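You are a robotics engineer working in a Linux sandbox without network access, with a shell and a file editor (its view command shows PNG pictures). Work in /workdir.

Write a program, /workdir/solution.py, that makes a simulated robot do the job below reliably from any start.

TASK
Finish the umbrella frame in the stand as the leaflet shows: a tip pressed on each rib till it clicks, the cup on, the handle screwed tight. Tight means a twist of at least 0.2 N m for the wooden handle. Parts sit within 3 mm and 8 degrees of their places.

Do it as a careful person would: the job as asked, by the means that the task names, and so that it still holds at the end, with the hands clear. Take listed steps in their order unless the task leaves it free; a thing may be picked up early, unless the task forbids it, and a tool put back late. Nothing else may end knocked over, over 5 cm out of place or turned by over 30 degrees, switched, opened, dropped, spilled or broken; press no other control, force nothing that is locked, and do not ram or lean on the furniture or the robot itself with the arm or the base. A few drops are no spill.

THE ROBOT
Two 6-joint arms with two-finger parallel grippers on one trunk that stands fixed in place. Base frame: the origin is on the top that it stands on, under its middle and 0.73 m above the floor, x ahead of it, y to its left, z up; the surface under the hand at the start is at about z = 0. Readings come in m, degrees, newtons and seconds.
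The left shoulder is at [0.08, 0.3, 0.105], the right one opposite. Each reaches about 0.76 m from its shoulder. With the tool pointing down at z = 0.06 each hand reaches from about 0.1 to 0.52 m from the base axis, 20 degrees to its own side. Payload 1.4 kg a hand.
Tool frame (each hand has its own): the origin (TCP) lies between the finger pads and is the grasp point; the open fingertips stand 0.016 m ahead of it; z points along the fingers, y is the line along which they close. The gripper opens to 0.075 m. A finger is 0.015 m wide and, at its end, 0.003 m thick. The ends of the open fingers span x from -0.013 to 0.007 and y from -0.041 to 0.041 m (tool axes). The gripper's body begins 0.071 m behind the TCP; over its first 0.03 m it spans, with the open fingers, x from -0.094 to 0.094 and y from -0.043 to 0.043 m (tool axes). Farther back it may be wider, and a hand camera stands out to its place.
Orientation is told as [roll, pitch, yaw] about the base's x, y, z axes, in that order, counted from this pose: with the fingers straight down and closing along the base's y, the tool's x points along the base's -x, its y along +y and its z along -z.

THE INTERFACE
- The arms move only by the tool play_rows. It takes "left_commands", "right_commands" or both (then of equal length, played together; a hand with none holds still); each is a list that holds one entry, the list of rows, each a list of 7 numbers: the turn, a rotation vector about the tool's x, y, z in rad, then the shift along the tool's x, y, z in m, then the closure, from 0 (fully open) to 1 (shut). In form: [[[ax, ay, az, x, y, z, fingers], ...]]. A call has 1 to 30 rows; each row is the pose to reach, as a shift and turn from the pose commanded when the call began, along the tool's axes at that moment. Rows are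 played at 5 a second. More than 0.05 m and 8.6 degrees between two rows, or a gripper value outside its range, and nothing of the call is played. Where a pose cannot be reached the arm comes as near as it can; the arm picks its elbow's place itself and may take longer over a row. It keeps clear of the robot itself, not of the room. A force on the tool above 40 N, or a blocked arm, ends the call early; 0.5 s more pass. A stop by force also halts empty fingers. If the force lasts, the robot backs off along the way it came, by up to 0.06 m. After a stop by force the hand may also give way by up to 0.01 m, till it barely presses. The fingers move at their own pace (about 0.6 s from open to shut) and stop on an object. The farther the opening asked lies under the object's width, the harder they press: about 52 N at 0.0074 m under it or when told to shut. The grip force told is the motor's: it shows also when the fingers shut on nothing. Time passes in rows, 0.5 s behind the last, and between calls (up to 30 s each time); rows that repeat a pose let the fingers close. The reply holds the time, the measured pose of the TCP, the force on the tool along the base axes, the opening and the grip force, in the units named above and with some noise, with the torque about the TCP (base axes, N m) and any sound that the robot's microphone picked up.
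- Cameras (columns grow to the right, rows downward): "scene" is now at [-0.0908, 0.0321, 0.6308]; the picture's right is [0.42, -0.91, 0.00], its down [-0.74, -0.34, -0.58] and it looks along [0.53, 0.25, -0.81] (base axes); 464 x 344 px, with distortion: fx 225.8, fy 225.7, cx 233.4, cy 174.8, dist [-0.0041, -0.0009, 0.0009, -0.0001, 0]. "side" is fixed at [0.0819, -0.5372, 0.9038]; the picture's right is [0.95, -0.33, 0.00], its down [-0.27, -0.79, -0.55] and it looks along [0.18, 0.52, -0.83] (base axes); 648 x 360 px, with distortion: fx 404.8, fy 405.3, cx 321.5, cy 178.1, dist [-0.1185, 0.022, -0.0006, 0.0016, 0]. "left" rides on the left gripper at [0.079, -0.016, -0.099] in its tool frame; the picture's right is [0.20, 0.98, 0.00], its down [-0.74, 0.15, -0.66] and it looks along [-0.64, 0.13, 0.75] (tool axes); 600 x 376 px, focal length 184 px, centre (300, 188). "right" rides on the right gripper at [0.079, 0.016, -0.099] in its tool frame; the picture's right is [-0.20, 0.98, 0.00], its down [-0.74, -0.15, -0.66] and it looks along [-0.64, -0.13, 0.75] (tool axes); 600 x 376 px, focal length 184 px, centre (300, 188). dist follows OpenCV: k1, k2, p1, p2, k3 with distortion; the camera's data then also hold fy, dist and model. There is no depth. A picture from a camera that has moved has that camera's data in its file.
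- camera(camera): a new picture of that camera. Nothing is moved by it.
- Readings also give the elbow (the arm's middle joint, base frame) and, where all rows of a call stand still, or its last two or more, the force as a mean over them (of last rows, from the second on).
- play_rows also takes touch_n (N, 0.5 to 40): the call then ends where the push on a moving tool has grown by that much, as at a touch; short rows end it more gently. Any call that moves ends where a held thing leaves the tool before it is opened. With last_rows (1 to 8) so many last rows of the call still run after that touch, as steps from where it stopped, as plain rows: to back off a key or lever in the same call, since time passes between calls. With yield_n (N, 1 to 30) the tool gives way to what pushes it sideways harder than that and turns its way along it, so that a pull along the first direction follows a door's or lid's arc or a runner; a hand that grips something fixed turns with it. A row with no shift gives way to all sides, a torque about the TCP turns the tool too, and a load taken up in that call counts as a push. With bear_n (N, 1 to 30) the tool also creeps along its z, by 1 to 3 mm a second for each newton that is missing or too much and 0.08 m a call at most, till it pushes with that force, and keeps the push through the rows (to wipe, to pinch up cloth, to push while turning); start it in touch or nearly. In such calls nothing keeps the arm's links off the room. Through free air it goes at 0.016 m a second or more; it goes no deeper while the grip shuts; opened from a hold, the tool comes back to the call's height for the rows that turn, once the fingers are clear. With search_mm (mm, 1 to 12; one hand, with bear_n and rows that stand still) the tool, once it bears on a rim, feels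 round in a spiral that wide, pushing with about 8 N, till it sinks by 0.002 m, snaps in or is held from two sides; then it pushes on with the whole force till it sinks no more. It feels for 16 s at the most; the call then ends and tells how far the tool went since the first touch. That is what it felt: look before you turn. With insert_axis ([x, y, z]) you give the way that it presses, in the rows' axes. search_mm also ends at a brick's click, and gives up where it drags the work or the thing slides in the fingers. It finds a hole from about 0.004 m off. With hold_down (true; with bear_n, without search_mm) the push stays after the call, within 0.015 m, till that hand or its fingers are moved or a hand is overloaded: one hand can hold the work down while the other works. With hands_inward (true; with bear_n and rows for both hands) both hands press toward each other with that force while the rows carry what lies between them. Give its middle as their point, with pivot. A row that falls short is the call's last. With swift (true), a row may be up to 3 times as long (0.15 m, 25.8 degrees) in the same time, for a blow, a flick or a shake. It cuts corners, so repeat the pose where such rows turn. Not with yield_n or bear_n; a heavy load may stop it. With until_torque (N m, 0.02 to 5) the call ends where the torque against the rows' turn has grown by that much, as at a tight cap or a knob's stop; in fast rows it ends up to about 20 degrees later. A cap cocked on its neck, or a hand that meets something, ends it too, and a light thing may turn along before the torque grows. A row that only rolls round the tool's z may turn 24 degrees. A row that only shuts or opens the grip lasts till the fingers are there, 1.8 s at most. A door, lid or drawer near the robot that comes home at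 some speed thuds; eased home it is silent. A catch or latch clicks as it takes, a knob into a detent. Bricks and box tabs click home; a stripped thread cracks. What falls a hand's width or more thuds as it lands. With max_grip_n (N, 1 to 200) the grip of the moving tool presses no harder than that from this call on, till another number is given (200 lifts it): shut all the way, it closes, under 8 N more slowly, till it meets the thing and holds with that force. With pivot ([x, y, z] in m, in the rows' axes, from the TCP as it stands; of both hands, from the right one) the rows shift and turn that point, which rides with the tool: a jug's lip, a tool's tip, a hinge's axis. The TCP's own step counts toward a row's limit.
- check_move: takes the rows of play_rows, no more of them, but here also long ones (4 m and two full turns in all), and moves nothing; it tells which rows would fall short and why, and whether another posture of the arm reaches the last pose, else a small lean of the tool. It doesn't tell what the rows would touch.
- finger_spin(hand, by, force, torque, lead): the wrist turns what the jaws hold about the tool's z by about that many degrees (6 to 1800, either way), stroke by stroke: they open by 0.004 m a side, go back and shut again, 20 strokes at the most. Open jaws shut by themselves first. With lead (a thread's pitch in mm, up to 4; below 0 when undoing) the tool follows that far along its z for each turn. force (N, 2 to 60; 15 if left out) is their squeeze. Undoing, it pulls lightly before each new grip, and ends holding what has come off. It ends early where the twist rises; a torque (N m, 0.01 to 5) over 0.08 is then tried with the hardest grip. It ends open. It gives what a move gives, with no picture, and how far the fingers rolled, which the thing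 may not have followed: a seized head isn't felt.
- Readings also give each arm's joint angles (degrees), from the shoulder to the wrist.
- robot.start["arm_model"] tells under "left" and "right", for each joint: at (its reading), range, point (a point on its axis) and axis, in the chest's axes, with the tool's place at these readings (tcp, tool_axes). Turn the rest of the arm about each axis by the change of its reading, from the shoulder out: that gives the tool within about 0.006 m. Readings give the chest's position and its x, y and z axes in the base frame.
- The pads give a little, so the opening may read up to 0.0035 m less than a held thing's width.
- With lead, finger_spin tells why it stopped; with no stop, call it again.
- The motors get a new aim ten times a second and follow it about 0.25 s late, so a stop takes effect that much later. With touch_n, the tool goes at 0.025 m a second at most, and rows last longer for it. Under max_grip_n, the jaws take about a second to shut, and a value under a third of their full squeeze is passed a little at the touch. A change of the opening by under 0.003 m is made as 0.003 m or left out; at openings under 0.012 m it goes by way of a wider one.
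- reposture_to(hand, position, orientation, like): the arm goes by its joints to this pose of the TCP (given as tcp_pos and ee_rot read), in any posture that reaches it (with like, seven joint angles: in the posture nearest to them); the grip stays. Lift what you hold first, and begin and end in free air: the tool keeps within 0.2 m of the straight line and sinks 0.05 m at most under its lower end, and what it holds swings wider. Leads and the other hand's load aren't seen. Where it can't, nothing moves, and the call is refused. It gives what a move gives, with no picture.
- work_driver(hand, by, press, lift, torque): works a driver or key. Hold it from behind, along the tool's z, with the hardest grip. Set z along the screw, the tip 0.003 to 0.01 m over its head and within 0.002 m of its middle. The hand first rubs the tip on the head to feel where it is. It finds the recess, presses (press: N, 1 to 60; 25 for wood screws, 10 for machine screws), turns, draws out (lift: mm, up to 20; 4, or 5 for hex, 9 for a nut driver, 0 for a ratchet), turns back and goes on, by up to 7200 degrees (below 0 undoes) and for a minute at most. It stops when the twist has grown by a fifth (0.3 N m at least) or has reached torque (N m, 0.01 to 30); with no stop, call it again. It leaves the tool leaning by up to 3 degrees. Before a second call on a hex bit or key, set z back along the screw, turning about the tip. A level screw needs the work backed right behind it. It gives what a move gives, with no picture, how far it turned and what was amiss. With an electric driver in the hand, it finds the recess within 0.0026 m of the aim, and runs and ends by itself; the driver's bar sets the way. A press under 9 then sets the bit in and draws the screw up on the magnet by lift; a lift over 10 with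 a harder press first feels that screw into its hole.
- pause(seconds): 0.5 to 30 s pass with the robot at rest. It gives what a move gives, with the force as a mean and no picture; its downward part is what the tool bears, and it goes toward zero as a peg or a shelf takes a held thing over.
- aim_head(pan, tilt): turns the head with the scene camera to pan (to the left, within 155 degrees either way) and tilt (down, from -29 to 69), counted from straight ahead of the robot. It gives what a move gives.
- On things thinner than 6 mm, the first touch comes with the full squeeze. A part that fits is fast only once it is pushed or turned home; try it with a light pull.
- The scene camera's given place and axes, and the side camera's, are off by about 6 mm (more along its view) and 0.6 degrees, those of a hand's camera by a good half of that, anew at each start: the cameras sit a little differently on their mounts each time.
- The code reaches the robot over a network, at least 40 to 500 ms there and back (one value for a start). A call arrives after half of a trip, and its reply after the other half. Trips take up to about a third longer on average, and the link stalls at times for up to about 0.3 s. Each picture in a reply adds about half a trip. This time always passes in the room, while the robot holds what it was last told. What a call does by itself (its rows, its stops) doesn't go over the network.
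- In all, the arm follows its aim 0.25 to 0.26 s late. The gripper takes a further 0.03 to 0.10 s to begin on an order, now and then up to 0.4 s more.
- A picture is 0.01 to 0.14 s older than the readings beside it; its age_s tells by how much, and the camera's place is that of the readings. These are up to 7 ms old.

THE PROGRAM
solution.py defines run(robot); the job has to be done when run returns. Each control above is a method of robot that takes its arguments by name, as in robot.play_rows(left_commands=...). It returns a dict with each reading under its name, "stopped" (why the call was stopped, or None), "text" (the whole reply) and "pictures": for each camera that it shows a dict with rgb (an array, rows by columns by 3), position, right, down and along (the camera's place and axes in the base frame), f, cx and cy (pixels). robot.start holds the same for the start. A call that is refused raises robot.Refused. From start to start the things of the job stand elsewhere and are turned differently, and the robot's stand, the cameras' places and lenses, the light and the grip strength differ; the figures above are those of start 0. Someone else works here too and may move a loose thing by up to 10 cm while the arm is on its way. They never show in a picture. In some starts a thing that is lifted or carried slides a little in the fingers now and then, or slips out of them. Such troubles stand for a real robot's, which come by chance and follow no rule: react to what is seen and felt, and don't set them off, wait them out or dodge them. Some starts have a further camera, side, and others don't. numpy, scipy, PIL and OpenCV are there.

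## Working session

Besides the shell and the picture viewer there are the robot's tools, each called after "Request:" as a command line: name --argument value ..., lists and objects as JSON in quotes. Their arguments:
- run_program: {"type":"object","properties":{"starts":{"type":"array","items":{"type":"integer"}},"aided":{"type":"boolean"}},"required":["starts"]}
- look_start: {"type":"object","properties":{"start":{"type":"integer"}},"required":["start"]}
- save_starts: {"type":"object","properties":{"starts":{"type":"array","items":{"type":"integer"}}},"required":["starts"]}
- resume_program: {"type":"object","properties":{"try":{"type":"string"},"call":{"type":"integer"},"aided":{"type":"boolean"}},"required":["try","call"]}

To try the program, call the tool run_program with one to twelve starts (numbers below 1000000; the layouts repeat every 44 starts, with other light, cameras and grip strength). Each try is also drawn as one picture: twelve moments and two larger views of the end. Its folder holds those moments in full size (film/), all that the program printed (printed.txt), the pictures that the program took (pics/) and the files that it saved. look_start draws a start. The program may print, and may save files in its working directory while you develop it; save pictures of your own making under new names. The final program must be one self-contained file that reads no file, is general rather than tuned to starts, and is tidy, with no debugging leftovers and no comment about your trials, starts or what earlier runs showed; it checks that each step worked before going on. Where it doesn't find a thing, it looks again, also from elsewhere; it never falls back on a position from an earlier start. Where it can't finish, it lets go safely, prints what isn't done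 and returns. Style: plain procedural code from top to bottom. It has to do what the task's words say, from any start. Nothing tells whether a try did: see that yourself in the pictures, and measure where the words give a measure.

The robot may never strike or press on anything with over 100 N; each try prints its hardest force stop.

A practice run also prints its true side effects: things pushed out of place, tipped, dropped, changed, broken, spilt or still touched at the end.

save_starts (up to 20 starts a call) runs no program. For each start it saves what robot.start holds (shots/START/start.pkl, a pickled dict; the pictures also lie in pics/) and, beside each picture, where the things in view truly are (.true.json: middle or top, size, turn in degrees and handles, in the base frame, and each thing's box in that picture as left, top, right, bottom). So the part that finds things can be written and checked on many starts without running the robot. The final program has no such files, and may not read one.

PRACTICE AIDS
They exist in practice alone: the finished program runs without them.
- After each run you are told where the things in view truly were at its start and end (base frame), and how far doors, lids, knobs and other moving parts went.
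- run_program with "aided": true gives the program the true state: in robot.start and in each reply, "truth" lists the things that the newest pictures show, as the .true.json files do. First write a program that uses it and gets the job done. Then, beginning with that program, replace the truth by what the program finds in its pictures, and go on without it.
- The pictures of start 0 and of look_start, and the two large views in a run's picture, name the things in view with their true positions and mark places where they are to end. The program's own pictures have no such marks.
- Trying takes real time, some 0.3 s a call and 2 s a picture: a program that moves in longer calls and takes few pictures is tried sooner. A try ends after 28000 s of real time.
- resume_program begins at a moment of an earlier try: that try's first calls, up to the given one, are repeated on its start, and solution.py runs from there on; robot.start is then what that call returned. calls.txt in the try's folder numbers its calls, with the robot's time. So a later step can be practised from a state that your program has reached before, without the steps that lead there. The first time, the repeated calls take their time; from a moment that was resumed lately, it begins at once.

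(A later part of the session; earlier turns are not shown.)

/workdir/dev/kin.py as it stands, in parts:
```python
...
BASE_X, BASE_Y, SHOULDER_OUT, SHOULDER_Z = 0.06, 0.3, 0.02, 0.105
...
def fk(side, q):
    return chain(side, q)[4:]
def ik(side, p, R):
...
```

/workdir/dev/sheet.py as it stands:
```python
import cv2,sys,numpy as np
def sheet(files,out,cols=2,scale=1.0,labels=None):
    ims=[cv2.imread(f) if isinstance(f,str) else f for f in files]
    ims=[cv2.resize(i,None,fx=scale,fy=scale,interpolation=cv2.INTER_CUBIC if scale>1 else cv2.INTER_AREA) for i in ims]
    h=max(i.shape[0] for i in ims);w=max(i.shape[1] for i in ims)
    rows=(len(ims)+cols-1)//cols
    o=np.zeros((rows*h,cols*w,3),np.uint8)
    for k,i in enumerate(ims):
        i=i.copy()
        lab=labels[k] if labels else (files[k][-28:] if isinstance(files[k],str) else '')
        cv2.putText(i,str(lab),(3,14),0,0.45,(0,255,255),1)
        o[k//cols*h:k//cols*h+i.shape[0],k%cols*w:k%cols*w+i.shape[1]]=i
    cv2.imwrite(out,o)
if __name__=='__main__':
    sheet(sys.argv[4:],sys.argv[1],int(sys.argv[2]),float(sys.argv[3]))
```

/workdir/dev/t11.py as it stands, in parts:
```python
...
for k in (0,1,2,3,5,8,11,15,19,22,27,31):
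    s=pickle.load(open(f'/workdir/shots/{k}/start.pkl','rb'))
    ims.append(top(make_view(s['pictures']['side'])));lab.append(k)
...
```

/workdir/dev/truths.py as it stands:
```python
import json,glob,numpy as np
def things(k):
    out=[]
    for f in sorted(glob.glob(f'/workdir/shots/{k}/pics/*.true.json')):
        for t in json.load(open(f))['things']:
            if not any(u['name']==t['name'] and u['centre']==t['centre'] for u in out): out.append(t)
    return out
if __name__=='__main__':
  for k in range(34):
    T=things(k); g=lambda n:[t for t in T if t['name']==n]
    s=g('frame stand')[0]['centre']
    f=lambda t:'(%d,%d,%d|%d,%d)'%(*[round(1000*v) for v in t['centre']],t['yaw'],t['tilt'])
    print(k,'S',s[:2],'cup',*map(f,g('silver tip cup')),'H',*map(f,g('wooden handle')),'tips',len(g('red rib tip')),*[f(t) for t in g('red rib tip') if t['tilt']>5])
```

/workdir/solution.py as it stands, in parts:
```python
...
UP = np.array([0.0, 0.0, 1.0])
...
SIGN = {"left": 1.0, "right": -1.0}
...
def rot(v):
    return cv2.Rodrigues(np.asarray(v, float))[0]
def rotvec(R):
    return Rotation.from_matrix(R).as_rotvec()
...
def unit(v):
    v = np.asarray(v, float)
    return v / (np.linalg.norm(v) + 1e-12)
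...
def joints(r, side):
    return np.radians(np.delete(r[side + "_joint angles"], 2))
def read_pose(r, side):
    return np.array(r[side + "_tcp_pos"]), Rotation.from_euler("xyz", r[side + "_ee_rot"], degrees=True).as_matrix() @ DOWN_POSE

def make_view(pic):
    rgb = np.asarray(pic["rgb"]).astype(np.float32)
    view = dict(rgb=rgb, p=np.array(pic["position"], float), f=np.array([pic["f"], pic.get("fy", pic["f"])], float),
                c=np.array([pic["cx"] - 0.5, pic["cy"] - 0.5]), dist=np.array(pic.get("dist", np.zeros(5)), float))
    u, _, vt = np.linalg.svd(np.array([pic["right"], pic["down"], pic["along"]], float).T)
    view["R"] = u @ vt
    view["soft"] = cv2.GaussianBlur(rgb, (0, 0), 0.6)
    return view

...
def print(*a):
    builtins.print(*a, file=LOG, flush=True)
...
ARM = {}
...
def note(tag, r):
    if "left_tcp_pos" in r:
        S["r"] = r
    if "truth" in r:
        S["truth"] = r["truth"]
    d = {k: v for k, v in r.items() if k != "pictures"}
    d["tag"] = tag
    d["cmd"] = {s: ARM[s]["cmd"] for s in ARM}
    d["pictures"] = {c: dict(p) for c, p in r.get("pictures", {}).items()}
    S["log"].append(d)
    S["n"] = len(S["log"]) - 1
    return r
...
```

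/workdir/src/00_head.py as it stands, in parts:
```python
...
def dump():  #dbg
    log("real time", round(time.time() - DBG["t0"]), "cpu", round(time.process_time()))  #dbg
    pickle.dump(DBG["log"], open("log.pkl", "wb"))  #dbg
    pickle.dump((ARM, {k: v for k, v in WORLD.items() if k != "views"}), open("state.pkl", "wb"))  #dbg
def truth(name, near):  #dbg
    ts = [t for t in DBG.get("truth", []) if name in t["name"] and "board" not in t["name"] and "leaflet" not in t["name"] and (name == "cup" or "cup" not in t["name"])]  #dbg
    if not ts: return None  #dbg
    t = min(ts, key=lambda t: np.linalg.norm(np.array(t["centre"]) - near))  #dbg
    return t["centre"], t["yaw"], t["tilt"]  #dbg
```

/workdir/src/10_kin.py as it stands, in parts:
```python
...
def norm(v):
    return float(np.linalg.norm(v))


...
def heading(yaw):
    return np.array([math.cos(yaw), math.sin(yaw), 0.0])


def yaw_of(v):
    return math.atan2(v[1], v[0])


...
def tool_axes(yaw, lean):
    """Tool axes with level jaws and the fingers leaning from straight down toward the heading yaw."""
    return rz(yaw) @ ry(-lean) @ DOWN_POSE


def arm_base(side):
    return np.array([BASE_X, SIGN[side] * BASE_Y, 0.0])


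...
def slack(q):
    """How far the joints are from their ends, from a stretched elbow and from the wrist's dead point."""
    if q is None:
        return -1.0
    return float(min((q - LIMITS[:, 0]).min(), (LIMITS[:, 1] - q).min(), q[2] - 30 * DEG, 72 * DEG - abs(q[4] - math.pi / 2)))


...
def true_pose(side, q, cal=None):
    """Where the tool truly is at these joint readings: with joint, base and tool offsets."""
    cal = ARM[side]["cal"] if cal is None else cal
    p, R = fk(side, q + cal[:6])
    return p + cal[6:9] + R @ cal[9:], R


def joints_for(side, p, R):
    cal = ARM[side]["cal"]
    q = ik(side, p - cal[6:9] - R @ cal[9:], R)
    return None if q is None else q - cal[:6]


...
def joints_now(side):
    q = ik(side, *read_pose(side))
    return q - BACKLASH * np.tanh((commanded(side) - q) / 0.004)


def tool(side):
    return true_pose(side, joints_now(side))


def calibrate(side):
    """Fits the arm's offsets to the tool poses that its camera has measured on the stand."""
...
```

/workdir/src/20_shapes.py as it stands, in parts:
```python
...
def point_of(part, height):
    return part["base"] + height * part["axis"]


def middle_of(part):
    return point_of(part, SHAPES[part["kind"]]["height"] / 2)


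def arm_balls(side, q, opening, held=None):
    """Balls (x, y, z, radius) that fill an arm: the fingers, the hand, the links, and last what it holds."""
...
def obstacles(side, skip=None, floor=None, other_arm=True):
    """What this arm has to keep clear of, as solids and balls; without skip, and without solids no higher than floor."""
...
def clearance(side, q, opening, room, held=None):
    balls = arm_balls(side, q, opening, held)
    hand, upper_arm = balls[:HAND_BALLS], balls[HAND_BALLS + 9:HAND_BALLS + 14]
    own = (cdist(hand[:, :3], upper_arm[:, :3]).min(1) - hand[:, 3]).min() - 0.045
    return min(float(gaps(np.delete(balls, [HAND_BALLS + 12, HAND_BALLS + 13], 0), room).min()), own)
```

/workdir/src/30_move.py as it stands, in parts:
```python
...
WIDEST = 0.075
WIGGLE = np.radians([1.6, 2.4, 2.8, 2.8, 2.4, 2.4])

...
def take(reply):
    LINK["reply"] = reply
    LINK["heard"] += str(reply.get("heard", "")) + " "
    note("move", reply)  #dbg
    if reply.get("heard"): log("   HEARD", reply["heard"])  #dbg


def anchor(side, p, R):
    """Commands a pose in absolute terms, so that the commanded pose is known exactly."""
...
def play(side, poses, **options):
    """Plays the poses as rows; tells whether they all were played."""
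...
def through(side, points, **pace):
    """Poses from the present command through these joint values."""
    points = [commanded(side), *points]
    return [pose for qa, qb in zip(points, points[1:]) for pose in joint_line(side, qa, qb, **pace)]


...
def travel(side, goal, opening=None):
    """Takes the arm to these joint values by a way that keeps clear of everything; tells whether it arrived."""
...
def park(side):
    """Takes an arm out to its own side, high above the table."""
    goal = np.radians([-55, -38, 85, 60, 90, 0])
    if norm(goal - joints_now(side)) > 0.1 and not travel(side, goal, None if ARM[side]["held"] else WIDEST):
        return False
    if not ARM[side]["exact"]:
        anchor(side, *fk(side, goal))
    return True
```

```bash
cd /workdir; cat > src/40_see.py <<'E'


# ---------------------------------------------------------------- pictures and edges

STEPS = np.arange(-10, 10.01, 0.5)
# Straight edges of the open left hand in its tool frame, from one end to the other.
FINGER_EDGES = np.array([
    [6.2, -39.5, 13.2, 6.3, -43.5, -8.4], [5.9, -44.9, -13.5, 6.0, -60.4, -50.2], [6.2, -61.3, -52.5, 6.4, -61.5, -58.5],
    [3.6, -60.7, -60.3, -39.2, -61.0, -60.1], [-16.0, -37.5, 10.1, -69.9, -42.0, -38.0], [6.0, 39.9, 12.0, 6.3, 43.6, -10.8],
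    [6.3, 45.1, -15.6, 5.9, 57.2, -43.2], [4.9, 60.3, -49.2, 5.3, 60.0, -65.5], [-24.9, 40.1, 3.6, -62.0, 45.3, -25.0],
    [-6.3, -28.6, -66.1, -6.9, -0.6, -66.0], [4.2, 5.8, -60.8, 4.7, 14.8, -61.0], [2.0, 60.4, -67.4, -18.6, 57.7, -67.1]]) / 1000


def make_view(picture):
    """A picture with its camera: place p, axes R, focal lengths f and centre c."""
    u, _, vt = np.linalg.svd(np.array([picture["right"], picture["down"], picture["along"]], float).T)
    return dict(rgb=cv2.GaussianBlur(np.asarray(picture["rgb"], np.float32), (0, 0), 0.6),
                p=np.array(picture["position"], float), R=u @ vt, f=np.array([picture["f"], picture.get("fy", picture["f"])], float),
                c=np.array([picture["cx"] - 0.5, picture["cy"] - 0.5]), dist=np.array(picture.get("dist", np.zeros(5)), float))


def project(view, points):
    X = (np.asarray(points, float) - view["p"]) @ view["R"]
    n = X[..., :2] / np.maximum(X[..., 2:], 1e-3)
    if view["dist"].any():
        k1, k2, p1, p2, k3 = view["dist"]
        x, y = n[..., 0], n[..., 1]
        r2 = np.minimum(x * x + y * y, 2.5)
        g = 1 + r2 * (k1 + r2 * (k2 + r2 * k3))
        n = np.stack([x * g + 2 * p1 * x * y + p2 * (r2 + 2 * x * x), y * g + p1 * (r2 + 2 * y * y) + 2 * p2 * x * y], -1)
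    return n * view["f"] + view["c"]


def ray(view, uv):
    n = (np.asarray(uv, float).reshape(-1, 2) - view["c"]) / view["f"]
    if view["dist"].any():
        n = cv2.undistortPoints(n[:, None], np.eye(3), view["dist"])[:, 0]
    d = np.c_[n, np.ones(len(n))] @ view["R"].T
    return (d / np.linalg.norm(d, axis=1, keepdims=True)).reshape(np.shape(uv)[:-1] + (3,))


def on_level(view, uv, z):
    d = ray(view, uv)
    return view["p"] + d * ((z - view["p"][2]) / np.minimum(d[..., 2:], -1e-3))


def sample(image, uv):
    flat = np.clip(uv, -1e4, 1e4).astype(np.float32).reshape(-1, 2)
    rows = np.pad(flat, ((0, -len(flat) % 256), (0, 0))).reshape(-1, 256, 2)
    values = cv2.remap(image, rows, None, cv2.INTER_LINEAR, borderMode=cv2.BORDER_REPLICATE)
    return values.reshape((-1,) + image.shape[2:])[:len(flat)].reshape(np.shape(uv)[:-1] + image.shape[2:])


def inside(view, uv, margin=3):
    h, w = view["rgb"].shape[:2]
    return (uv[..., 0] > margin) & (uv[..., 0] < w - 1 - margin) & (uv[..., 1] > margin) & (uv[..., 1] < h - 1 - margin)


def moved(view, shift, turn=np.zeros(3)):
    return dict(view, p=view["p"] + shift, R=rot(turn) @ view["R"])


def normals(view, sites):
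    """Where sites (point, tangent, half width) lie in the picture, and their normals there."""
    uv = project(view, sites[:, :3])
    t = project(view, sites[:, :3] + sites[:, 3:6] * 1e-4) - uv
    t /= np.linalg.norm(t, axis=1, keepdims=True) + 1e-12
    return uv, np.c_[-t[:, 1], t[:, 0]]


def measure(view, sites, sigma):
    """Finds the edge, or for a site with a width the dark line, next to each site: pixels, normals and weights."""
    uv, n = normals(view, sites)
    along = np.c_[n[:, 1], -n[:, 0]][:, None] * 0.7
    grid = uv[:, None] + STEPS[None, :, None] * n[:, None]
    profile = sum(sample(view["rgb"], grid + k * along) for k in (-1, 0, 1)) / 3
    response = np.zeros(profile.shape[:2])
    response[:, 1:-1] = np.sqrt(((profile[:, 2:] - profile[:, :-2]) ** 2).mean(2))
    for i in np.nonzero(sites[:, 6])[0]:
        w = int(np.clip(round(2 * sites[i, 6] * view["f"][0] / norm(sites[i, :3] - view["p"]) + 2), 3, 8))
        grey = profile[i].mean(1)
        left, right = grey[:-2 * w] - grey[w:-w], grey[2 * w:] - grey[w:-w]
        response[i] = np.pad(0.3 * (np.maximum(np.minimum(left, right), 0) + np.maximum((left + right) / 2, 0)), w)
    peak = np.pad((response[:, 1:-1] >= response[:, 2:]) & (response[:, 1:-1] > response[:, :-2]), ((0, 0), (1, 1)))
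    strength = response / (response + 6)
    score = peak * strength * np.exp(-0.5 * (STEPS / sigma) ** 2)
    i, k = np.arange(len(sites)), np.clip(score.argmax(1), 1, len(STEPS) - 2)
    a, b, c = response[i, k - 1], response[i, k], response[i, k + 1]
    offset = STEPS[k] + 0.25 * np.clip((a - c) / np.minimum(a - 2 * b + c, -1e-6), -1, 1)
    return uv + offset[:, None] * n, n, strength[i, k] ** 2 * (score[i, k] > 0.01) * inside(view, uv)


def edge_directions(view):
    gx, gy = (cv2.Sobel(view["rgb"], cv2.CV_32F, *order, ksize=3) / 8 for order in ((1, 0), (0, 1)))
    doubled = np.dstack([(gx * gx - gy * gy).mean(2), (2 * gx * gy).mean(2)])
    return cv2.GaussianBlur(doubled / ((gx * gx + gy * gy).mean(2) + 16)[..., None], (0, 0), 1.2)


def best_shift(view, directions, sites, reach):
    """The shift in pixels under which the sites best meet edges of their direction, and how well."""
    uv, n = normals(view, sites)
    seen = inside(view, uv, 0)
    padded = cv2.copyMakeBorder(directions, reach, reach, reach, reach, cv2.BORDER_CONSTANT)
    score = np.zeros((2 * reach + 1, 2 * reach + 1))
    for (u, v), (nx, ny) in zip(np.round(uv[seen]).astype(int), n[seen]):
        score += padded[v:v + 2 * reach + 1, u:u + 2 * reach + 1] @ np.array([nx * nx - ny * ny, 2 * nx * ny])
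    v, u = np.unravel_index(score.argmax(), score.shape)
    return np.array([u - reach, v - reach], float), score.max() / max(seen.sum(), 60)


def gradients(view, points, n):
    """How many pixels each point moves along its normal for a shift of a metre."""
    X = (points - view["p"]) @ view["R"]
    return np.c_[n, -(n * X[:, :2]).sum(1) / X[:, 2]] * view["f"][0] / X[:, 2:] @ view["R"].T


def fit_view(view, prior, sites_from, doubt, sigmas):
    """Moves a camera till known edges meet the picture's; doubt is how far the prior's place and axes may be off."""
    info = np.diag(np.repeat(doubt, 3) ** -2.0)
    for sigma in sigmas:
        sites = sites_from(view["p"])
        points = sites[:, :3]
        found, n, w = measure(view, sites, sigma)
        for _ in range(4):
            miss = ((found - project(view, points)) * n).sum(1)
            g = gradients(view, points, n)
            J = np.c_[-g, np.cross(g, points - view["p"])]
            weight = w / (1 + (miss / (0.35 * sigma)) ** 2) / 0.6 ** 2
            back = np.r_[prior["p"] - view["p"], rotvec(prior["R"] @ view["R"].T)]
            view = moved(view, *np.linalg.solve(J.T * weight @ J + info, J.T @ (weight * miss) + info @ back).reshape(2, 3))
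    return view, float((w * np.exp(-(miss / 0.5) ** 2)).sum() / max(inside(view, project(view, points)).sum(), 60))


def line_sites(a, b, n, half_width=0.0):
    return np.array([np.r_[a + t * (b - a), unit(b - a), half_width] for t in np.linspace(0, 1, n)])


def stand_sites(eye):
    """The stand's edges as an eye sees them; the eye and the sites count from the middle of its foot."""
    a = np.radians(np.arange(2.5, 360, 5))
    circle = np.c_[np.cos(a), np.sin(a), 0 * a, -np.sin(a), np.cos(a), 0 * a, 0 * a]
    toward = circle[:, :3] @ eye
    sites = [circle[shown] * [r, r, 1, 1, 1, 1, 1] + [0, 0, z, 0, 0, 0, 0] for r, z, shown in (
        (RING_OUT, RING_TOP, (toward < RING_OUT) | (toward > RING_OUT + 0.02)), (RING_OUT, RING_BOTTOM, toward > RING_OUT),
        (RING_IN, RING_TOP, (toward > RING_IN) | (toward < RING_IN - 0.02)), (RING_IN, RING_BOTTOM, toward < RING_IN - 0.02),
        (FOOT_R, FOOT_H, toward < FOOT_R), (FOOT_R, 0.0, toward > FOOT_R))]
    for k in range(8):
        foot = RIB_CIRCLE * heading(k * math.pi / 4)
        bare = SHAPES["tip"]["seat"] if k in WORLD["tipped"] else RIB_TOP
        sites.append(line_sites(foot + UP * (RING_TOP + 0.003), foot + UP * (bare - 0.003), 4 if k in WORLD["tipped"] else 7, RIB_R))
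    posts = [(POST_CIRCLE * heading((k + 0.25) * math.pi / 2), POST_R, 0.025, RING_BOTTOM - 0.01, 10) for k in range(4)]
    for foot, r, low, high, n in posts + [(0 * UP, SHAFT_R, 0.17, 0.182, 3)] * (not WORLD["on stud"]):
        across = unit(np.cross(UP, eye - foot)) * r
        sites += [line_sites(foot + s * across + UP * low, foot + s * across + UP * high, n) for s in (-1, 1)]
    sites = np.vstack(sites)
    hidden = np.zeros(len(sites), bool)
    for z in (RING_TOP, RING_BOTTOM):
        t = (z - eye[2]) / (sites[:, 2] - eye[2] + 1e-9)
        r = np.hypot(*(eye[:2] + t[:, None] * (sites[:, :2] - eye[:2])).T)
        hidden |= (t > 0) & (t < 0.93) & (r > RING_IN - 0.002) & (r < RING_OUT + 0.002)
    return sites[~hidden]


def fit_to_stand(view, stand, doubt):
    """The view with its camera placed by the stand's edges, and how well they fit."""
    view = moved(view, -stand)
    sites, directions, aim = stand_sites(view["p"]), edge_directions(view), UP * 0.15 - view["p"]
    reach = int(view["f"][0] * 2.2 * math.hypot(doubt[1], doubt[0] / norm(aim))) + 3
    guesses = []
    for nearer, roll in itertools.product((-1.2, 0, 1.2), (-1.4, 0, 1.4) if doubt[1] > 0.02 else (0,)):
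        guess = moved(view, unit(aim) * nearer * doubt[0], unit(aim) * roll * doubt[1])
        shift, score = best_shift(guess, directions, sites, reach)
        uv = project(guess, UP * 0.15)
        guesses.append((score, moved(guess, 0, np.cross(ray(guess, uv + shift), ray(guess, uv)))))
    guesses.sort(key=lambda g: -g[0])
    view, score = max((fit_view(g, view, stand_sites, doubt, (3, 2, 2, 1.5, 1, 1)) for _, g in guesses[:3]), key=lambda f: f[1])
    return moved(view, stand), score


def fit_to_fingers(view, side):
    """Places a hand's camera, given in the tool frame, by the edges of the open fingers."""
    sites = np.vstack([line_sites(a, b, 8) for a, b in FINGER_EDGES.reshape(-1, 2, 3) * [1, SIGN[side], 1]])
    directions, fits = edge_directions(view), []
    for nearer in (-0.005, 0, 0.005):
        guess = moved(view, view["R"][:, 2] * nearer)
        shift, _ = best_shift(guess, directions, sites, 18)
        guess = moved(guess, -guess["R"][:, :2] @ shift / guess["f"][0] * 0.105)
        fits.append(fit_view(guess, view, lambda eye: sites, (0.003, 0.005), (4, 3, 2, 1.5, 1)))
    return max(fits, key=lambda f: f[1])


def outline(eye, part):
    """Sites on the outline of a turned body."""
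    shape, base, axis = SHAPES[part["kind"]], part["base"], part["axis"]
    across = unit(np.cross(axis, eye - middle_of(part)))
    front = np.cross(across, axis)
    sites = [line_sites(base + h0 * axis + s * r0 * across, base + h1 * axis + s * r1 * across, n)
             for h0, r0, h1, r1, n in shape["walls"] for s in (-1, 1)]
    arcs = []
    for h, r, facing in shape["rims"]:
        centre = base + h * axis
        halves = (1,) if facing * (eye - centre) @ axis < 0 else (-1, 1) if r > 0.01 else (-1,)
        arcs += [(centre, r, across, s * front, np.linspace(0.35, math.pi - 0.35, 7 if r < 0.01 else 13)) for s in halves]
    if shape["ball"]:
        centre = point_of(part, shape["ball"][0])
        arcs.append((centre, shape["ball"][1], np.cross(unit(eye - centre), across), across, np.linspace(-2.1, 2.1, 17)))
    for centre, r, u, v, angles in arcs:
        c, s = np.cos(angles)[:, None], np.sin(angles)[:, None]
        sites.append(np.c_[centre + r * (c * u + s * v), c * v - s * u, 0 * c])
    return np.vstack(sites)


def fit_part(views, part, doubt, sigmas, hidden):
    """Fits a part's place and axis to its outline; doubt is how far its grip point (x, y, z) and axis may be off."""
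    about = SHAPES[part["kind"]]["grip"][0]
    point0, axis0 = point, axis = point_of(part, about), part["axis"]
    info = np.diag(np.array([*doubt, doubt[3], doubt[3]]) ** -2.0)
    for sigma in sigmas:
        found, turn = [], np.eye(3)
        for view in views:
            sites = outline(view["p"], dict(part, base=point - about * axis, axis=axis))
            sites = sites[~hidden(view, sites[:, :3])]
            if len(sites):
                found.append((view, sites[:, :3] - point, *measure(view, sites, sigma)))
        for _ in range(4):
            H, b, scores = info + 1e8 * np.outer(*[np.r_[0, 0, 0, axis]] * 2), info @ np.r_[point0 - point, np.cross(axis, axis0)], []
            for view, arms, pixels, n, w in found:
                arms = arms @ turn.T
                miss = ((pixels - project(view, point + arms)) * n).sum(1)
                g = gradients(view, point + arms, n)
                J = np.c_[g, np.cross(arms, g)]
                weight = w / (1 + (miss / (0.4 * sigma)) ** 2) / 0.5 ** 2
                H, b = H + J.T * weight @ J, b + J.T @ (weight * miss)
                scores.append(float((w * np.exp(-(miss / 0.6) ** 2)).sum() / max(len(w), 20)))
            step = np.linalg.solve(H, b)
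            point, turn, axis = point + step[:3], rot(step[3:]) @ turn, rot(step[3:]) @ axis
    return dict(part, base=point - about * axis, axis=axis), scores
E
cat > src/45_look.py <<'E'


# ---------------------------------------------------------------- taking pictures

def picture_from(camera):
    """A new view, with the arms as they stood for it."""
    reply = LINK["robot"].camera(camera=camera)
    note("picture " + camera, reply)  #dbg
    view = make_view(reply["pictures"][camera])
    view["arms"] = np.vstack([arm_balls(s, joints_now(s), LINK["reply"][s + "_grip_width"], ARM[s]["held"]) for s in SIGN])
    view["n"] = len(DBG["log"]) - 1; DBG["log"][-1]["arms"] = view["arms"]  #dbg
    return view


def find_mount(side):
    """Measures where a hand's camera sits, against its own fingers."""
    view, (p, R) = picture_from(side), read_pose(side)
    nominal = dict(view, p=R.T @ (view["p"] - p), R=R.T @ view["R"])
    fitted, score = fit_to_fingers(nominal, side)
    log("mount", side, mm(fitted["p"]), round(score, 2))  #dbg
    if score > 0.3 or ARM[side]["mount"] is None:
        ARM[side]["mount"] = (fitted["p"], fitted["R"]) if score > 0.3 else (nominal["p"], nominal["R"])
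    return score > 0.3


def place_view(view, side, q):
    p, R = true_pose(side, q)
    view.update(p=p + R @ ARM[side]["mount"][0], R=R @ ARM[side]["mount"][1], side=side, q=q, tool=(p, R))
    DBG["log"][view["n"]].update(view=(view["p"], view["R"]), tool=(p, R), q=q)  #dbg
    return view


def look(side):
    """A picture from a hand, placed by the arm's joints."""
    return place_view(picture_from(side), side, joints_now(side))


def look_at_stand(side):
    """A picture from a hand, placed by the stand in it; None where the stand isn't made out."""
    view, known = look(side), len(ARM[side]["seen"])
    fitted, score = fit_to_stand(view, WORLD["stand"], (0.012, 0.06) if known == 0 else (0.005, 0.025) if known < 4 else (0.003, 0.012))
    R = fitted["R"] @ ARM[side]["mount"][1].T
    fitted["tool"] = (fitted["p"] - R @ ARM[side]["mount"][0], R)
    log("locate", side, round(score, 2), mm(fitted["tool"][0] - view["tool"][0]), np.round(np.degrees(rotvec(fitted["R"] @ view["R"].T)), 1))  #dbg
    DBG["log"][view["n"]].update(view=(fitted["p"], fitted["R"]), tool=fitted["tool"], score=score)  #dbg
    return fitted if score > 0.22 else None
E
cat > dev/build.py <<'E'
import sys,glob
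# usage: build.py final | build.py dev [extra files...]
src=sorted(glob.glob('/workdir/src/*.py'))
def text(mode,extra=()):
    t=''.join(open(f).read() for f in src)
    if mode=='final':
        t=''.join(l for l in t.splitlines(True) if not l.rstrip().endswith('#dbg'))
    for f in extra: t+='\n\n'+open(f).read()
    return t
if __name__=='__main__':
    t=text(sys.argv[1],sys.argv[2:]); compile(t,'solution.py','exec')
    open('/workdir/solution.py','w').write(t); print(len(t.splitlines()),'lines')
E
cat > dev/lib.py <<'E'
import sys,os,glob,json
sys.path.insert(0,'/workdir/dev')
from sheet import sheet
from truths import things
for _f in sorted(glob.glob('/workdir/src/*.py')): exec(compile(open(_f).read(),_f,'exec'))
def log(*a): print(*a)
WORLD.update({"tipped":set(),"on stud":[],"parts":[],"boards":[]})
def runlog(run):
    return pickle.load(open(glob.glob(f'/workdir/runs/{run}*')[0]+'/log.pkl' if '_' not in run else f'/workdir/runs/{run}/log.pkl','rb'))
def restore(e):
    a,w=pickle.loads(e['state']); ARM.clear(); ARM.update(a); WORLD.clear(); WORLD.update(w)
def logview(L,i):
    e=L[i]; c=list(e['pictures'])[0]; v=make_view(e['pictures'][c]); v['raw']=np.asarray(e['pictures'][c]['rgb']); v['cam']=c; v['n']=i; v['arms']=e.get('arms'); v['truth']=e.get('truth')
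    if 'view' in e: v['p'],v['R']=e['view']; v['tool']=e['tool']; v['q']=e.get('q'); v['side']=c
    return v
def logviews(L): return {i:logview(L,i) for i,e in enumerate(L) if e['tag'].startswith('picture')}
def crop(v,c,half,k,pts=(),gamma=1.0,img=None,col=(0,255,255)):
    u=project(v,np.array(c)) if len(c)==3 else np.array(c,float)
    M=np.array([[k,0,-k*(u[0]-half)],[0,k,-k*(u[1]-half)]],float)
    img=v.get('raw',v['rgb']) if img is None else img
    im=cv2.warpAffine((255*np.clip(img[...,::-1]/255,0,1)**gamma).astype(np.uint8),M,(int(2*half*k),)*2,flags=cv2.INTER_CUBIC)
    if len(pts):
        for q in project(v,np.array(pts)[:,:3]): cv2.circle(im,tuple(((q-u+half)*k).round().astype(int)),1,col,-1)
    return cv2.rotate(im,cv2.ROTATE_180) if v.get('cam') in SIGN else im
def whole(v,k=1,pts=(),img=None):
    img=v.get('raw',v['rgb']) if img is None else img
    im=cv2.resize(np.clip(img[...,::-1],0,255).astype(np.uint8),None,fx=k,fy=k,interpolation=cv2.INTER_CUBIC)
    if len(pts):
        for u in project(v,np.array(pts)[:,:3]): cv2.circle(im,tuple(np.clip((u+0.5)*k-0.5,-1e4,1e4).round().astype(int)),1,(0,255,255),-1)
    return cv2.rotate(im,cv2.ROTATE_180) if v.get('cam') in SIGN else im
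E
cat > dev/u1.py <<'E'
exec(open('/workdir/dev/lib.py').read())
def find_stand(view):
    directions=edge_directions(view); guesses=[]
    for x,y in itertools.product(np.arange(0.15,0.56,0.08),np.arange(-0.28,0.29,0.08)):
        spot=np.array([x,y,0.0]); g=moved(view,-spot)
        shift,score=best_shift(g,directions,stand_sites(g["p"]),int(view["f"][0]*0.05/norm(g["p"]))+2)
        guesses.append((score,on_level(g,project(g,UP*0.1)+shift,0.1)*[1,1,0]+spot))
    guesses.sort(key=lambda g:-g[0])
    fits=[(*fit_to_stand(view,spot,(0.012,0.012)),spot) for _,spot in guesses[:3]]
    fitted,score,spot=max(fits,key=lambda f:f[1])
    return on_level(view,project(fitted,spot+UP*0.08),0.08)*[1,1,0],score,[round(g[0],2) for g in guesses[:6]]
for k in range(34):
    s=pickle.load(open(f'shots/{k}/start.pkl','rb'))
    c=np.array([t['centre'] for t in things(k) if t['name']=='frame stand'][0])*[1,1,0]
    t=time.time();o=[k]
    for cam in ('scene','side'):
        p,sc,g=find_stand(make_view(s['pictures'][cam])); o+=[mm(p-c)[:2],round(sc,2),np.array(g)]
    print(*o,round(time.time()-t,1))
E
python3 dev/u1.py
```

```text
0 [4.5 1.1] 0.35 [0.36 0.3  0.2  0.19 0.16 0.15] [-9.5 -2.4] 0.34 [0.41 0.37 0.34 0.26 0.19 0.17] 1.1
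1 [6.6 3.2] 0.35 [0.35 0.23 0.22 0.2  0.16 0.15] [-0.   1.4] 0.23 [0.32 0.31 0.24 0.16 0.16 0.15] 1.1
2 [0.8 9. ] 0.32 [0.35 0.3  0.25 0.19 0.18 0.17] [-9.5  3.6] 0.24 [0.29 0.27 0.27 0.22 0.16 0.16] 1.1
3 [-5.8 -5.4] 0.28 [0.35 0.23 0.16 0.15 0.15 0.15] [-0.9  6.2] 0.37 [0.42 0.33 0.33 0.24 0.15 0.14] 1.2
4 [-9.9  4.4] 0.27 [0.36 0.33 0.19 0.18 0.18 0.17] [-4.6 -0.4] 0.36 [0.4  0.37 0.31 0.27 0.16 0.16] 1.1
5 [12.4  1.4] 0.34 [0.35 0.35 0.33 0.29 0.18 0.17] [5.4 4.9] 0.4 [0.48 0.46 0.42 0.21 0.17 0.17] 1.1
6 [-0.3  2.6] 0.31 [0.38 0.27 0.18 0.18 0.15 0.14] [-137.9   17.9] 0.08 [0.18 0.17 0.16 0.14 0.14 0.13] 1.1
7 [-12.1   2.3] 0.35 [0.4  0.33 0.16 0.15 0.15 0.15] [ -8.6 -10.5] 0.38 [0.42 0.33 0.26 0.2  0.18 0.16] 1.2
8 [10.9  0.6] 0.27 [0.34 0.3  0.22 0.19 0.18 0.17] [3.7 6.5] 0.33 [0.41 0.35 0.3  0.21 0.2  0.16] 1.1
9 [-4.2 -1.1] 0.35 [0.38 0.36 0.18 0.17 0.17 0.14] [-2.5 -1.2] 0.33 [0.36 0.35 0.27 0.21 0.2  0.2 ] 1.1
10 [-9.4  1.4] 0.28 [0.31 0.31 0.18 0.17 0.16 0.15] [-3.8  9.8] 0.26 [0.29 0.28 0.25 0.2  0.2  0.2 ] 1.1
11 [-2.7  2.7] 0.29 [0.35 0.22 0.21 0.17 0.17 0.15] [ 1.6 -8.6] 0.22 [0.17 0.16 0.14 0.13 0.13 0.13] 1.1
12 [ 0.8 -2.3] 0.35 [0.35 0.34 0.3  0.2  0.19 0.15] [ -4.9 -11.7] 0.33 [0.41 0.39 0.34 0.21 0.19 0.17] 1.1
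13 [ 3.  -1.3] 0.26 [0.3  0.22 0.18 0.17 0.16 0.15] [ 2.8 -5.4] 0.34 [0.42 0.37 0.28 0.26 0.17 0.17] 1.1
14 [-13.9   2.9] 0.36 [0.33 0.24 0.21 0.2  0.19 0.19] [ 5.3 -6.5] 0.28 [0.3  0.25 0.2  0.17 0.16 0.14] 1.1
15 [-20.5   3.3] 0.3 [0.33 0.33 0.24 0.24 0.18 0.18] [-21.7   7.1] 0.42 [0.44 0.42 0.29 0.18 0.18 0.17] 1.1
16 [10.9 -6.8] 0.32 [0.37 0.24 0.21 0.2  0.18 0.17] [-8.7  4.8] 0.3 [0.43 0.41 0.22 0.2  0.2  0.18] 1.1
17 [-9.1  4.7] 0.32 [0.36 0.33 0.2  0.19 0.19 0.18] [-1.9  1.6] 0.25 [0.24 0.22 0.22 0.18 0.17 0.17] 1.1
18 [-13.3  11.2] 0.31 [0.36 0.23 0.2  0.18 0.16 0.16] [ 1.6 -7.1] 0.27 [0.35 0.33 0.32 0.2  0.19 0.19] 1.1
19 [ 8.7 -9.6] 0.38 [0.38 0.37 0.18 0.17 0.16 0.15] [32.9 46.9] 0.13 [0.2  0.19 0.17 0.15 0.14 0.13] 1.2
20 [-11.3   5.1] 0.36 [0.38 0.35 0.22 0.22 0.21 0.17] [-3.6 -4.8] 0.31 [0.46 0.39 0.37 0.22 0.2  0.19] 1.2
21 [ 9.  -2.5] 0.35 [0.33 0.29 0.23 0.2  0.16 0.15] [-3.4 -0.9] 0.18 [0.21 0.2  0.2  0.18 0.17 0.15] 1.2
22 [-1.2  4.8] 0.38 [0.35 0.35 0.27 0.2  0.18 0.18] [ 2.9 12.5] 0.22 [0.14 0.14 0.14 0.14 0.14 0.14] 1.2
23 [ 6.2 10.4] 0.29 [0.38 0.22 0.21 0.21 0.19 0.18] [108.2  90.7] 0.11 [0.17 0.16 0.16 0.15 0.15 0.14] 1.2
24 [-5.6 -6.8] 0.33 [0.36 0.35 0.27 0.23 0.18 0.18] [6.5 5. ] 0.31 [0.38 0.37 0.2  0.19 0.18 0.18] 1.2
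25 [-8.1 -9.4] 0.3 [0.35 0.26 0.22 0.2  0.18 0.18] [-10.8 -12.5] 0.35 [0.45 0.4  0.22 0.21 0.2  0.16] 1.2
26 [-1.9 11.8] 0.33 [0.37 0.31 0.22 0.21 0.2  0.2 ] [ 2.8 -2.7] 0.23 [0.26 0.25 0.21 0.2  0.2  0.19] 1.1
27 [ -1.5 -16. ] 0.26 [0.31 0.3  0.23 0.2  0.19 0.15] [ 1.  -0.4] 0.32 [0.41 0.28 0.24 0.2  0.19 0.18] 1.1
28 [ 5.4 -0.6] 0.33 [0.35 0.34 0.33 0.28 0.2  0.19] [ 1.1 10.7] 0.32 [0.36 0.36 0.35 0.2  0.19 0.19] 1.1
29 [0.  6.7] 0.34 [0.38 0.33 0.23 0.21 0.21 0.19] [-5.  -6.7] 0.31 [0.4  0.34 0.34 0.18 0.18 0.18] 1.2
30 [-6.5 11.2] 0.22 [0.28 0.28 0.27 0.25 0.18 0.17] [ 4.7 10. ] 0.32 [0.39 0.36 0.34 0.18 0.16 0.16] 1.2
31 [0.4 1.4] 0.3 [0.34 0.32 0.22 0.19 0.18 0.18] [ 4.1 -3.8] 0.28 [0.29 0.29 0.28 0.26 0.16 0.16] 1.2
32 [-9.8 -4.9] 0.27 [0.35 0.29 0.19 0.18 0.18 0.16] [-13.1  -4.2] 0.26 [0.33 0.32 0.32 0.18 0.18 0.17] 1.1
33 [ 2.6 -8.6] 0.32 [0.38 0.31 0.3  0.2  0.18 0.15] [ -0.5 -13.9] 0.38 [0.41 0.39 0.21 0.15 0.15 0.14] 1.1
```

```bash
cd /workdir; cat > src/50_begin.py <<'E'


# ---------------------------------------------------------------- getting ready

def begin(robot):
    LINK.update(robot=robot, reply=robot.start, heard="")
    WORLD.update({"tipped": set(), "on stud": [], "parts": [], "boards": []})
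    for side in SIGN:
        ARM[side] = dict(command=read_pose(side), opening=WIDEST, cal=np.zeros(12), seen=[], held=None, exact=False, mount=None)
    note("start", robot.start)  #dbg


def raise_arm(side):
    """Draws a hand back and up from the table, measures its camera against the wall, and parks it."""
    spot = np.array([0.28, SIGN[side] * BASE_Y, 0.0])
    play(side, through(side, [ik(side, spot + UP * 0.2, tool_axes(0, 30 * DEG))]))
    for lean, height in ((50, 0.33), (70, 0.38), (35, 0.28)):
        q = ik(side, spot + UP * height, tool_axes(0, lean * DEG))
        play(side, through(side, [q, q]))
        if find_mount(side):
            break
    play(side, through(side, [PARKED, PARKED]))
    anchor(side, *fk(side, PARKED))


def find_stand(view):
    """Where the stand is, going by one picture, and how well its edges fit there."""
    directions, guesses = edge_directions(view), []
    for x, y in itertools.product(np.arange(0.15, 0.56, 0.08), np.arange(-0.28, 0.29, 0.08)):
        spot = np.array([x, y, 0.0])
        local = moved(view, -spot)
        shift, score = best_shift(local, directions, stand_sites(local["p"]), int(view["f"][0] * 0.05 / norm(local["p"])) + 2)
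        guesses.append((score, spot + on_level(local, project(local, UP * 0.1) + shift, 0.1) * [1, 1, 0]))
    guesses.sort(key=lambda g: -g[0])
    fitted, score, spot = max(((*fit_to_stand(view, spot, (0.012, 0.012)), spot) for _, spot in guesses[:3]), key=lambda f: f[1])
    return on_level(view, project(fitted, spot + UP * 0.08), 0.08) * [1, 1, 0], score


def learn_from(view):
    ARM[view["side"]]["seen"].append((view["q"], *view["tool"]))
    calibrate(view["side"])


def calibrate_arm(side):
    """Looks at the stand from several poses and fits the arm's offsets to them; returns the views."""
    views, outward = [], yaw_of(WORLD["stand"] - arm_base(side))
    for turn, lean, back, height in ((0, 35, 0.08, 0.26), (35, 35, 0.07, 0.25), (0, 25, 0.03, 0.245), (-35, 35, 0.07, 0.25),
                                     (0, 50, 0.12, 0.22), (20, 45, 0.05, 0.29), (-20, 45, 0.05, 0.29), (0, 40, 0.11, 0.28)):
        yaw = outward + turn * DEG
        q = joints_for(side, WORLD["stand"] - back * heading(yaw) + UP * height, tool_axes(yaw, lean * DEG))
        if len(views) < 5 and slack(q) > 0 and travel(side, q):
            view = look_at_stand(side)
            if view:
                learn_from(view)
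                views.append(view)
    log("cal", side, np.round(np.degrees(ARM[side]["cal"][:6]), 1), mm(ARM[side]["cal"][6:]))  #dbg
    return views
E
python3 - <<'E'
import re
p='/workdir/src/30_move.py'; t=open(p).read()
t=t.replace('''WIGGLE = np.radians''','''PARKED = np.radians([-55, -38, 85, 60, 90, 0])
WIGGLE = np.radians''')
t=t.replace('''    goal = np.radians([-55, -38, 85, 60, 90, 0])
    if norm(goal - joints_now(side)) > 0.1 and not travel(side, goal, None if ARM[side]["held"] else WIDEST):
        return False
    if not ARM[side]["exact"]:
        anchor(side, *fk(side, goal))''','''    if norm(PARKED - joints_now(side)) > 0.1 and not travel(side, PARKED, None if ARM[side]["held"] else WIDEST):
        return False
    if not ARM[side]["exact"]:
        anchor(side, *fk(side, PARKED))''')
open(p,'w').write(t)
E
cat > dev/x1.py <<'E'
def world_from_truth(T):
    g = lambda n: [t for t in T if t["name"] == n]
    off = WORLD["stand"] - np.array(g("frame stand")[0]["centre"]) * [1, 1, 0]
    WORLD["wall"] = WORLD["stand"][0] + 0.35
    l = g("tipping leaflet")[0]; yaw = (l["yaw"] + 90) * DEG
    WORLD["leaflet"] = (np.array(l["centre"]) * [1, 1, 0] + off - heading(yaw) * 0.0965 + heading(yaw + math.pi / 2) * 0.21, yaw)
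    WORLD["boards"] = [dict(centre=np.array(t["centre"]) * [1, 1, 0] + off, yaw=(t["yaw"] + 90) * DEG, size=s) for n, s in zip(("tip board", "handle board"), BOARD_SIZES) for t in g(n)]
    WORLD["parts"] = []
    for n, kind in (("red rib tip", "tip"), ("silver tip cup", "cup"), ("wooden handle", "handle")):
        for t in g(n):
            a = UP * math.cos(t["tilt"] * DEG) + heading(t["yaw"] * DEG) * math.sin(t["tilt"] * DEG)
            WORLD["parts"].append(dict(kind=kind, base=np.array(t["centre"]) + off - a * SHAPES[kind]["height"] / 2, axis=a))


def run(robot):
  try:
    begin(robot)
    for side in SIGN:
        raise_arm(side)
    take(robot.aim_head(pan=0, tilt=55))
    view = picture_from("scene")
    WORLD["stand"], score = find_stand(view)
    log("stand", mm(WORLD["stand"]), score, truth("frame stand", WORLD["stand"]))
    world_from_truth(DBG["truth"])
    for side in SIGN:
        calibrate_arm(side)
        park(side)
    todo = [p for p in WORLD["parts"] if p["axis"][2] < 0.9 or p["kind"] != "tip"] + [p for p in WORLD["parts"] if p["axis"][2] > 0.9 and p["kind"] == "tip"][:1]
    todo.sort(key=lambda p: middle_of(p)[1])
    last = None
    for part in todo:
        c = middle_of(part); best = None
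        for side in SIGN:
            room = obstacles(side, other_arm=False)
            for dy in range(-90, 91, 30):
                for lean in (0, 15, 30, 45):
                    R = tool_axes(yaw_of(c - arm_base(side)) + dy * DEG, lean * DEG)
                    qs = [joints_for(side, c - R[:, 2] * d + R[:, 1] * y, R) for d, y in ((0.085, 0.05), (0.05, 0))]
                    s = min(slack(q) for q in qs)
                    if s > 3 * DEG:
                        g = min(clearance(side, q, 0.04, room) for q in qs)
                        v = min(g, 0.025) * 40 + min(s, 0.3) - abs(dy) * 0.001 - abs(lean - 15) * 0.002 - norm(c - arm_base(side)) * 0.5
                        if g > 0.012 and (best is None or v > best[0]): best = (v, side, qs)
        if best is None:
            log("no look", part); continue
        _, side, qs = best
        if last and last != side: park(last)
        last = side
        for q in qs:
            t = time.process_time()
            ok = travel(side, q, 0.04)
            log("part", part["kind"], mm(c), side, ok, "cpu", round(time.process_time() - t, 2), mm(tool(side)[0] - true_pose(side, q)[0]))
            if ok:
                look(side); DBG["log"][-1]["target"] = (part["kind"], c)
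    park(last)
  finally:
    dump()
E
python3 dev/build.py dev dev/x1.py
```

```text
992 lines
```

Request:
run_program --starts '[0,2]' --aided true

```text
start 0: the program crashed; ended at 16 s after 12 calls; force stops 0; side effects: none; picture: runs/017_start0/film.png
truly, at the start (base frame, m): silver tip cup middle [0.191, -0.096, 0.008], turned 77.0 degrees; red rib tip middle [0.421, 0.145, 0.005], turned -114.0 degrees; red rib tip middle [0.174, 0.17, 0.005], turned -145.0 degrees; red rib tip middle [0.262, 0.25, 0.026], turned -90.0 degrees; red rib tip middle [0.312, 0.25, 0.026], turned -90.0 degrees; red rib tip middle [0.312, 0.19, 0.026], turned -90.0 degrees; red rib tip middle [0.538, 0.03, 0.005], turned -8.0 degrees; red rib tip middle [0.443, 0.071, 0.005], turned -36.0 degrees; wooden handle middle [0.405, 0.025, 0.015], turned 144.0 degrees; tipping leaflet middle [0.517, -0.251, 0.133], turned -85.0 degrees; tip board middle [0.287, 0.22, 0.01], turned -90.0 degrees; handle board middle [0.279, -0.149, 0.012], turned -94.0 degrees; frame stand middle [0.287, 0.02, 0.105], turned -90.0 degrees
truly, at the end (base frame, m): silver tip cup middle [0.191, -0.096, 0.008], turned 77.0 degrees; red rib tip middle [0.421, 0.145, 0.005], turned -114.0 degrees; red rib tip middle [0.174, 0.17, 0.005], turned -145.0 degrees; red rib tip middle [0.262, 0.25, 0.026], turned -90.0 degrees; red rib tip middle [0.262, 0.19, 0.026], turned -90.0 degrees; red rib tip middle [0.312, 0.25, 0.026], turned -90.0 degrees; red rib tip middle [0.312, 0.19, 0.026], turned -90.0 degrees; red rib tip middle [0.538, 0.03, 0.005], turned -8.0 degrees; red rib tip middle [0.443, 0.071, 0.005], turned -36.0 degrees; wooden handle middle [0.405, 0.025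, 0.015], turned 144.0 degrees
Traceback (most recent call last):
  File "solution.py", line 959, in run
    world_from_truth(DBG["truth"])
    ~~~~~~~~~~~~~~~~^^^^^^^^^^^^^^
  File "solution.py", line 938, in world_from_truth
    off = WORLD["stand"] - np.array(g("frame stand")[0]["centre"]) * [1, 1, 0]
                                    ~~~~~~~~~~~~~~~~^^^
IndexError: list index out of range

start 2: the program crashed; ended at 14 s after 12 calls; force stops 0; side effects: none; picture: runs/017_start2/film.png
truly, at the start (base frame, m): silver tip cup middle [0.25, 0.073, 0.008], turned -88.0 degrees; red rib tip middle [0.473, 0.235, 0.012], turned 90.0 degrees; red rib tip middle [0.522, 0.004, 0.005], turned 172.0 degrees; red rib tip middle [0.362, 0.2, 0.026], turned -90.0 degrees; red rib tip middle [0.362, 0.14, 0.026], turned -90.0 degrees; red rib tip middle [0.412, 0.2, 0.026], turned -90.0 degrees; red rib tip middle [0.412, 0.14, 0.026], turned -90.0 degrees; red rib tip middle [0.411, 0.114, 0.017], turned 150.0 degrees; red rib tip middle [0.214, 0.128, 0.005], turned 175.0 degrees; wooden handle middle [0.466, -0.227, 0.024], turned -49.0 degrees; handle board middle [0.383, -0.218, 0.012], turned -101.0 degrees; tip board middle [0.387, 0.17, 0.01], turned -90.0 degrees; tipping leaflet middle [0.618, -0.314, 0.133], turned -89.0 degrees; frame stand middle [0.387, -0.03, 0.105], turned -90.0 degrees
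truly, at the end (base frame, m): silver tip cup middle [0.25, 0.073, 0.008], turned -88.0 degrees; red rib tip middle [0.473, 0.235, 0.012], turned 90.0 degrees; red rib tip middle [0.522, 0.004, 0.005], turned 172.0 degrees; red rib tip middle [0.214, 0.128, 0.005], turned 175.0 degrees; wooden handle middle [0.466, -0.227, 0.024], turned -49.0 degrees
Traceback (most recent call last):
  File "solution.py", line 959, in run
    world_from_truth(DBG["truth"])
    ~~~~~~~~~~~~~~~~^^^^^^^^^^^^^^
  File "solution.py", line 938, in world_from_truth
    off = WORLD["stand"] - np.array(g("frame stand")[0]["centre"]) * [1, 1, 0]
                                    ~~~~~~~~~~~~~~~~^^^
IndexError: list index out of range
```

```bash
cd /workdir; cat runs/017_start0/log.txt; cat runs/017_start0/calls.txt | cut -c1-150; python3 -c "
import pickle
L=pickle.load(open('runs/017_start0/log.pkl','rb'))
for e in L: print(e['tag'], [t['name'] for t in e.get('truth',[])][:20])
"; ls runs/017_start0/pics
```

```text
[3 3s] mount left [ 79.9 -15.2 -98.2] 0.63
[8 10s] mount right [ 75.8  15.  -94.5] 0.6
[12 15s] stand [291.6  18.6   0. ] 0.3289020344609448 None
[12 15s] real time 12 cpu 1
1 1.6 s play_rows
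2 3.3 s play_rows
3 3.4 s camera
4 6.0 s play_rows
5 6.9 s reposture_to
6 8.6 s play_rows
7 10.2 s play_rows
8 10.4 s camera
9 12.9 s play_rows
10 13.8 s reposture_to
11 15.3 s aim_head
12 15.4 s camera
start ['silver tip cup', 'red rib tip', 'red rib tip', 'red rib tip', 'red rib tip', 'red rib tip', 'red rib tip', 'red rib tip', 'wooden handle', 'tipping leaflet', 'tip board', 'handle board', 'frame stand']
move ['silver tip cup', 'red rib tip', 'red rib tip', 'red rib tip', 'red rib tip', 'red rib tip', 'red rib tip', 'red rib tip', 'wooden handle', 'tipping leaflet', 'tip board', 'handle board', 'frame stand']
move ['silver tip cup', 'red rib tip', 'red rib tip', 'red rib tip', 'red rib tip', 'red rib tip', 'red rib tip', 'red rib tip', 'wooden handle', 'tipping leaflet', 'handle board', 'tip board', 'frame stand']
picture left ['silver tip cup', 'red rib tip', 'red rib tip', 'red rib tip', 'red rib tip', 'red rib tip', 'red rib tip', 'wooden handle', 'tipping leaflet', 'handle board', 'tip board', 'frame stand']
move ['silver tip cup', 'red rib tip', 'red rib tip', 'red rib tip', 'red rib tip', 'red rib tip', 'red rib tip', 'wooden handle', 'tipping leaflet', 'handle board', 'frame stand']
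move ['silver tip cup', 'red rib tip', 'red rib tip', 'red rib tip', 'red rib tip', 'red rib tip', 'red rib tip', 'wooden handle', 'tipping leaflet', 'handle board', 'frame stand']
move ['silver tip cup', 'red rib tip', 'red rib tip', 'red rib tip', 'red rib tip', 'red rib tip', 'red rib tip', 'wooden handle', 'handle board', 'tipping leaflet', 'frame stand']
move ['silver tip cup', 'red rib tip', 'red rib tip', 'red rib tip', 'red rib tip', 'red rib tip', 'red rib tip', 'wooden handle', 'tipping leaflet', 'handle board', 'frame stand']
picture right ['silver tip cup', 'red rib tip', 'red rib tip', 'red rib tip', 'red rib tip', 'red rib tip', 'red rib tip', 'wooden handle', 'tipping leaflet', 'handle board', 'frame stand']
move ['silver tip cup', 'red rib tip', 'red rib tip', 'red rib tip', 'red rib tip', 'red rib tip', 'red rib tip', 'wooden handle']
move ['silver tip cup', 'red rib tip', 'red rib tip', 'red rib tip', 'red rib tip', 'red rib tip', 'red rib tip', 'wooden handle']
move ['silver tip cup', 'red rib tip', 'red rib tip', 'red rib tip', 'red rib tip', 'red rib tip', 'red rib tip', 'wooden handle']
picture scene ['silver tip cup', 'red rib tip', 'red rib tip', 'red rib tip', 'red rib tip', 'red rib tip', 'red rib tip', 'red rib tip', 'wooden handle']
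000_left.json
000_left.png
000_right.json
000_right.png
000_scene.json
000_scene.png
000_side.json
000_side.png
003_left.json
003_left.png
009_right.json
009_right.png
014_scene.json
014_scene.png
```

```bash
cd /workdir; python3 - <<'E'
p='dev/x1.py'; t=open(p).read()
t=t.replace('world_from_truth(DBG["truth"])','''T = []
    for e in DBG["log"]:
        T += [t for t in e.get("truth", []) if not any(u["name"] == t["name"] and norm(np.array(u["centre"]) - t["centre"]) < 0.004 for u in T)]
    DBG["log"][0]["all"] = T
    world_from_truth(T)''')
open(p,'w').write(t)
E
python3 dev/build.py dev dev/x1.py
```

```text
996 lines
```

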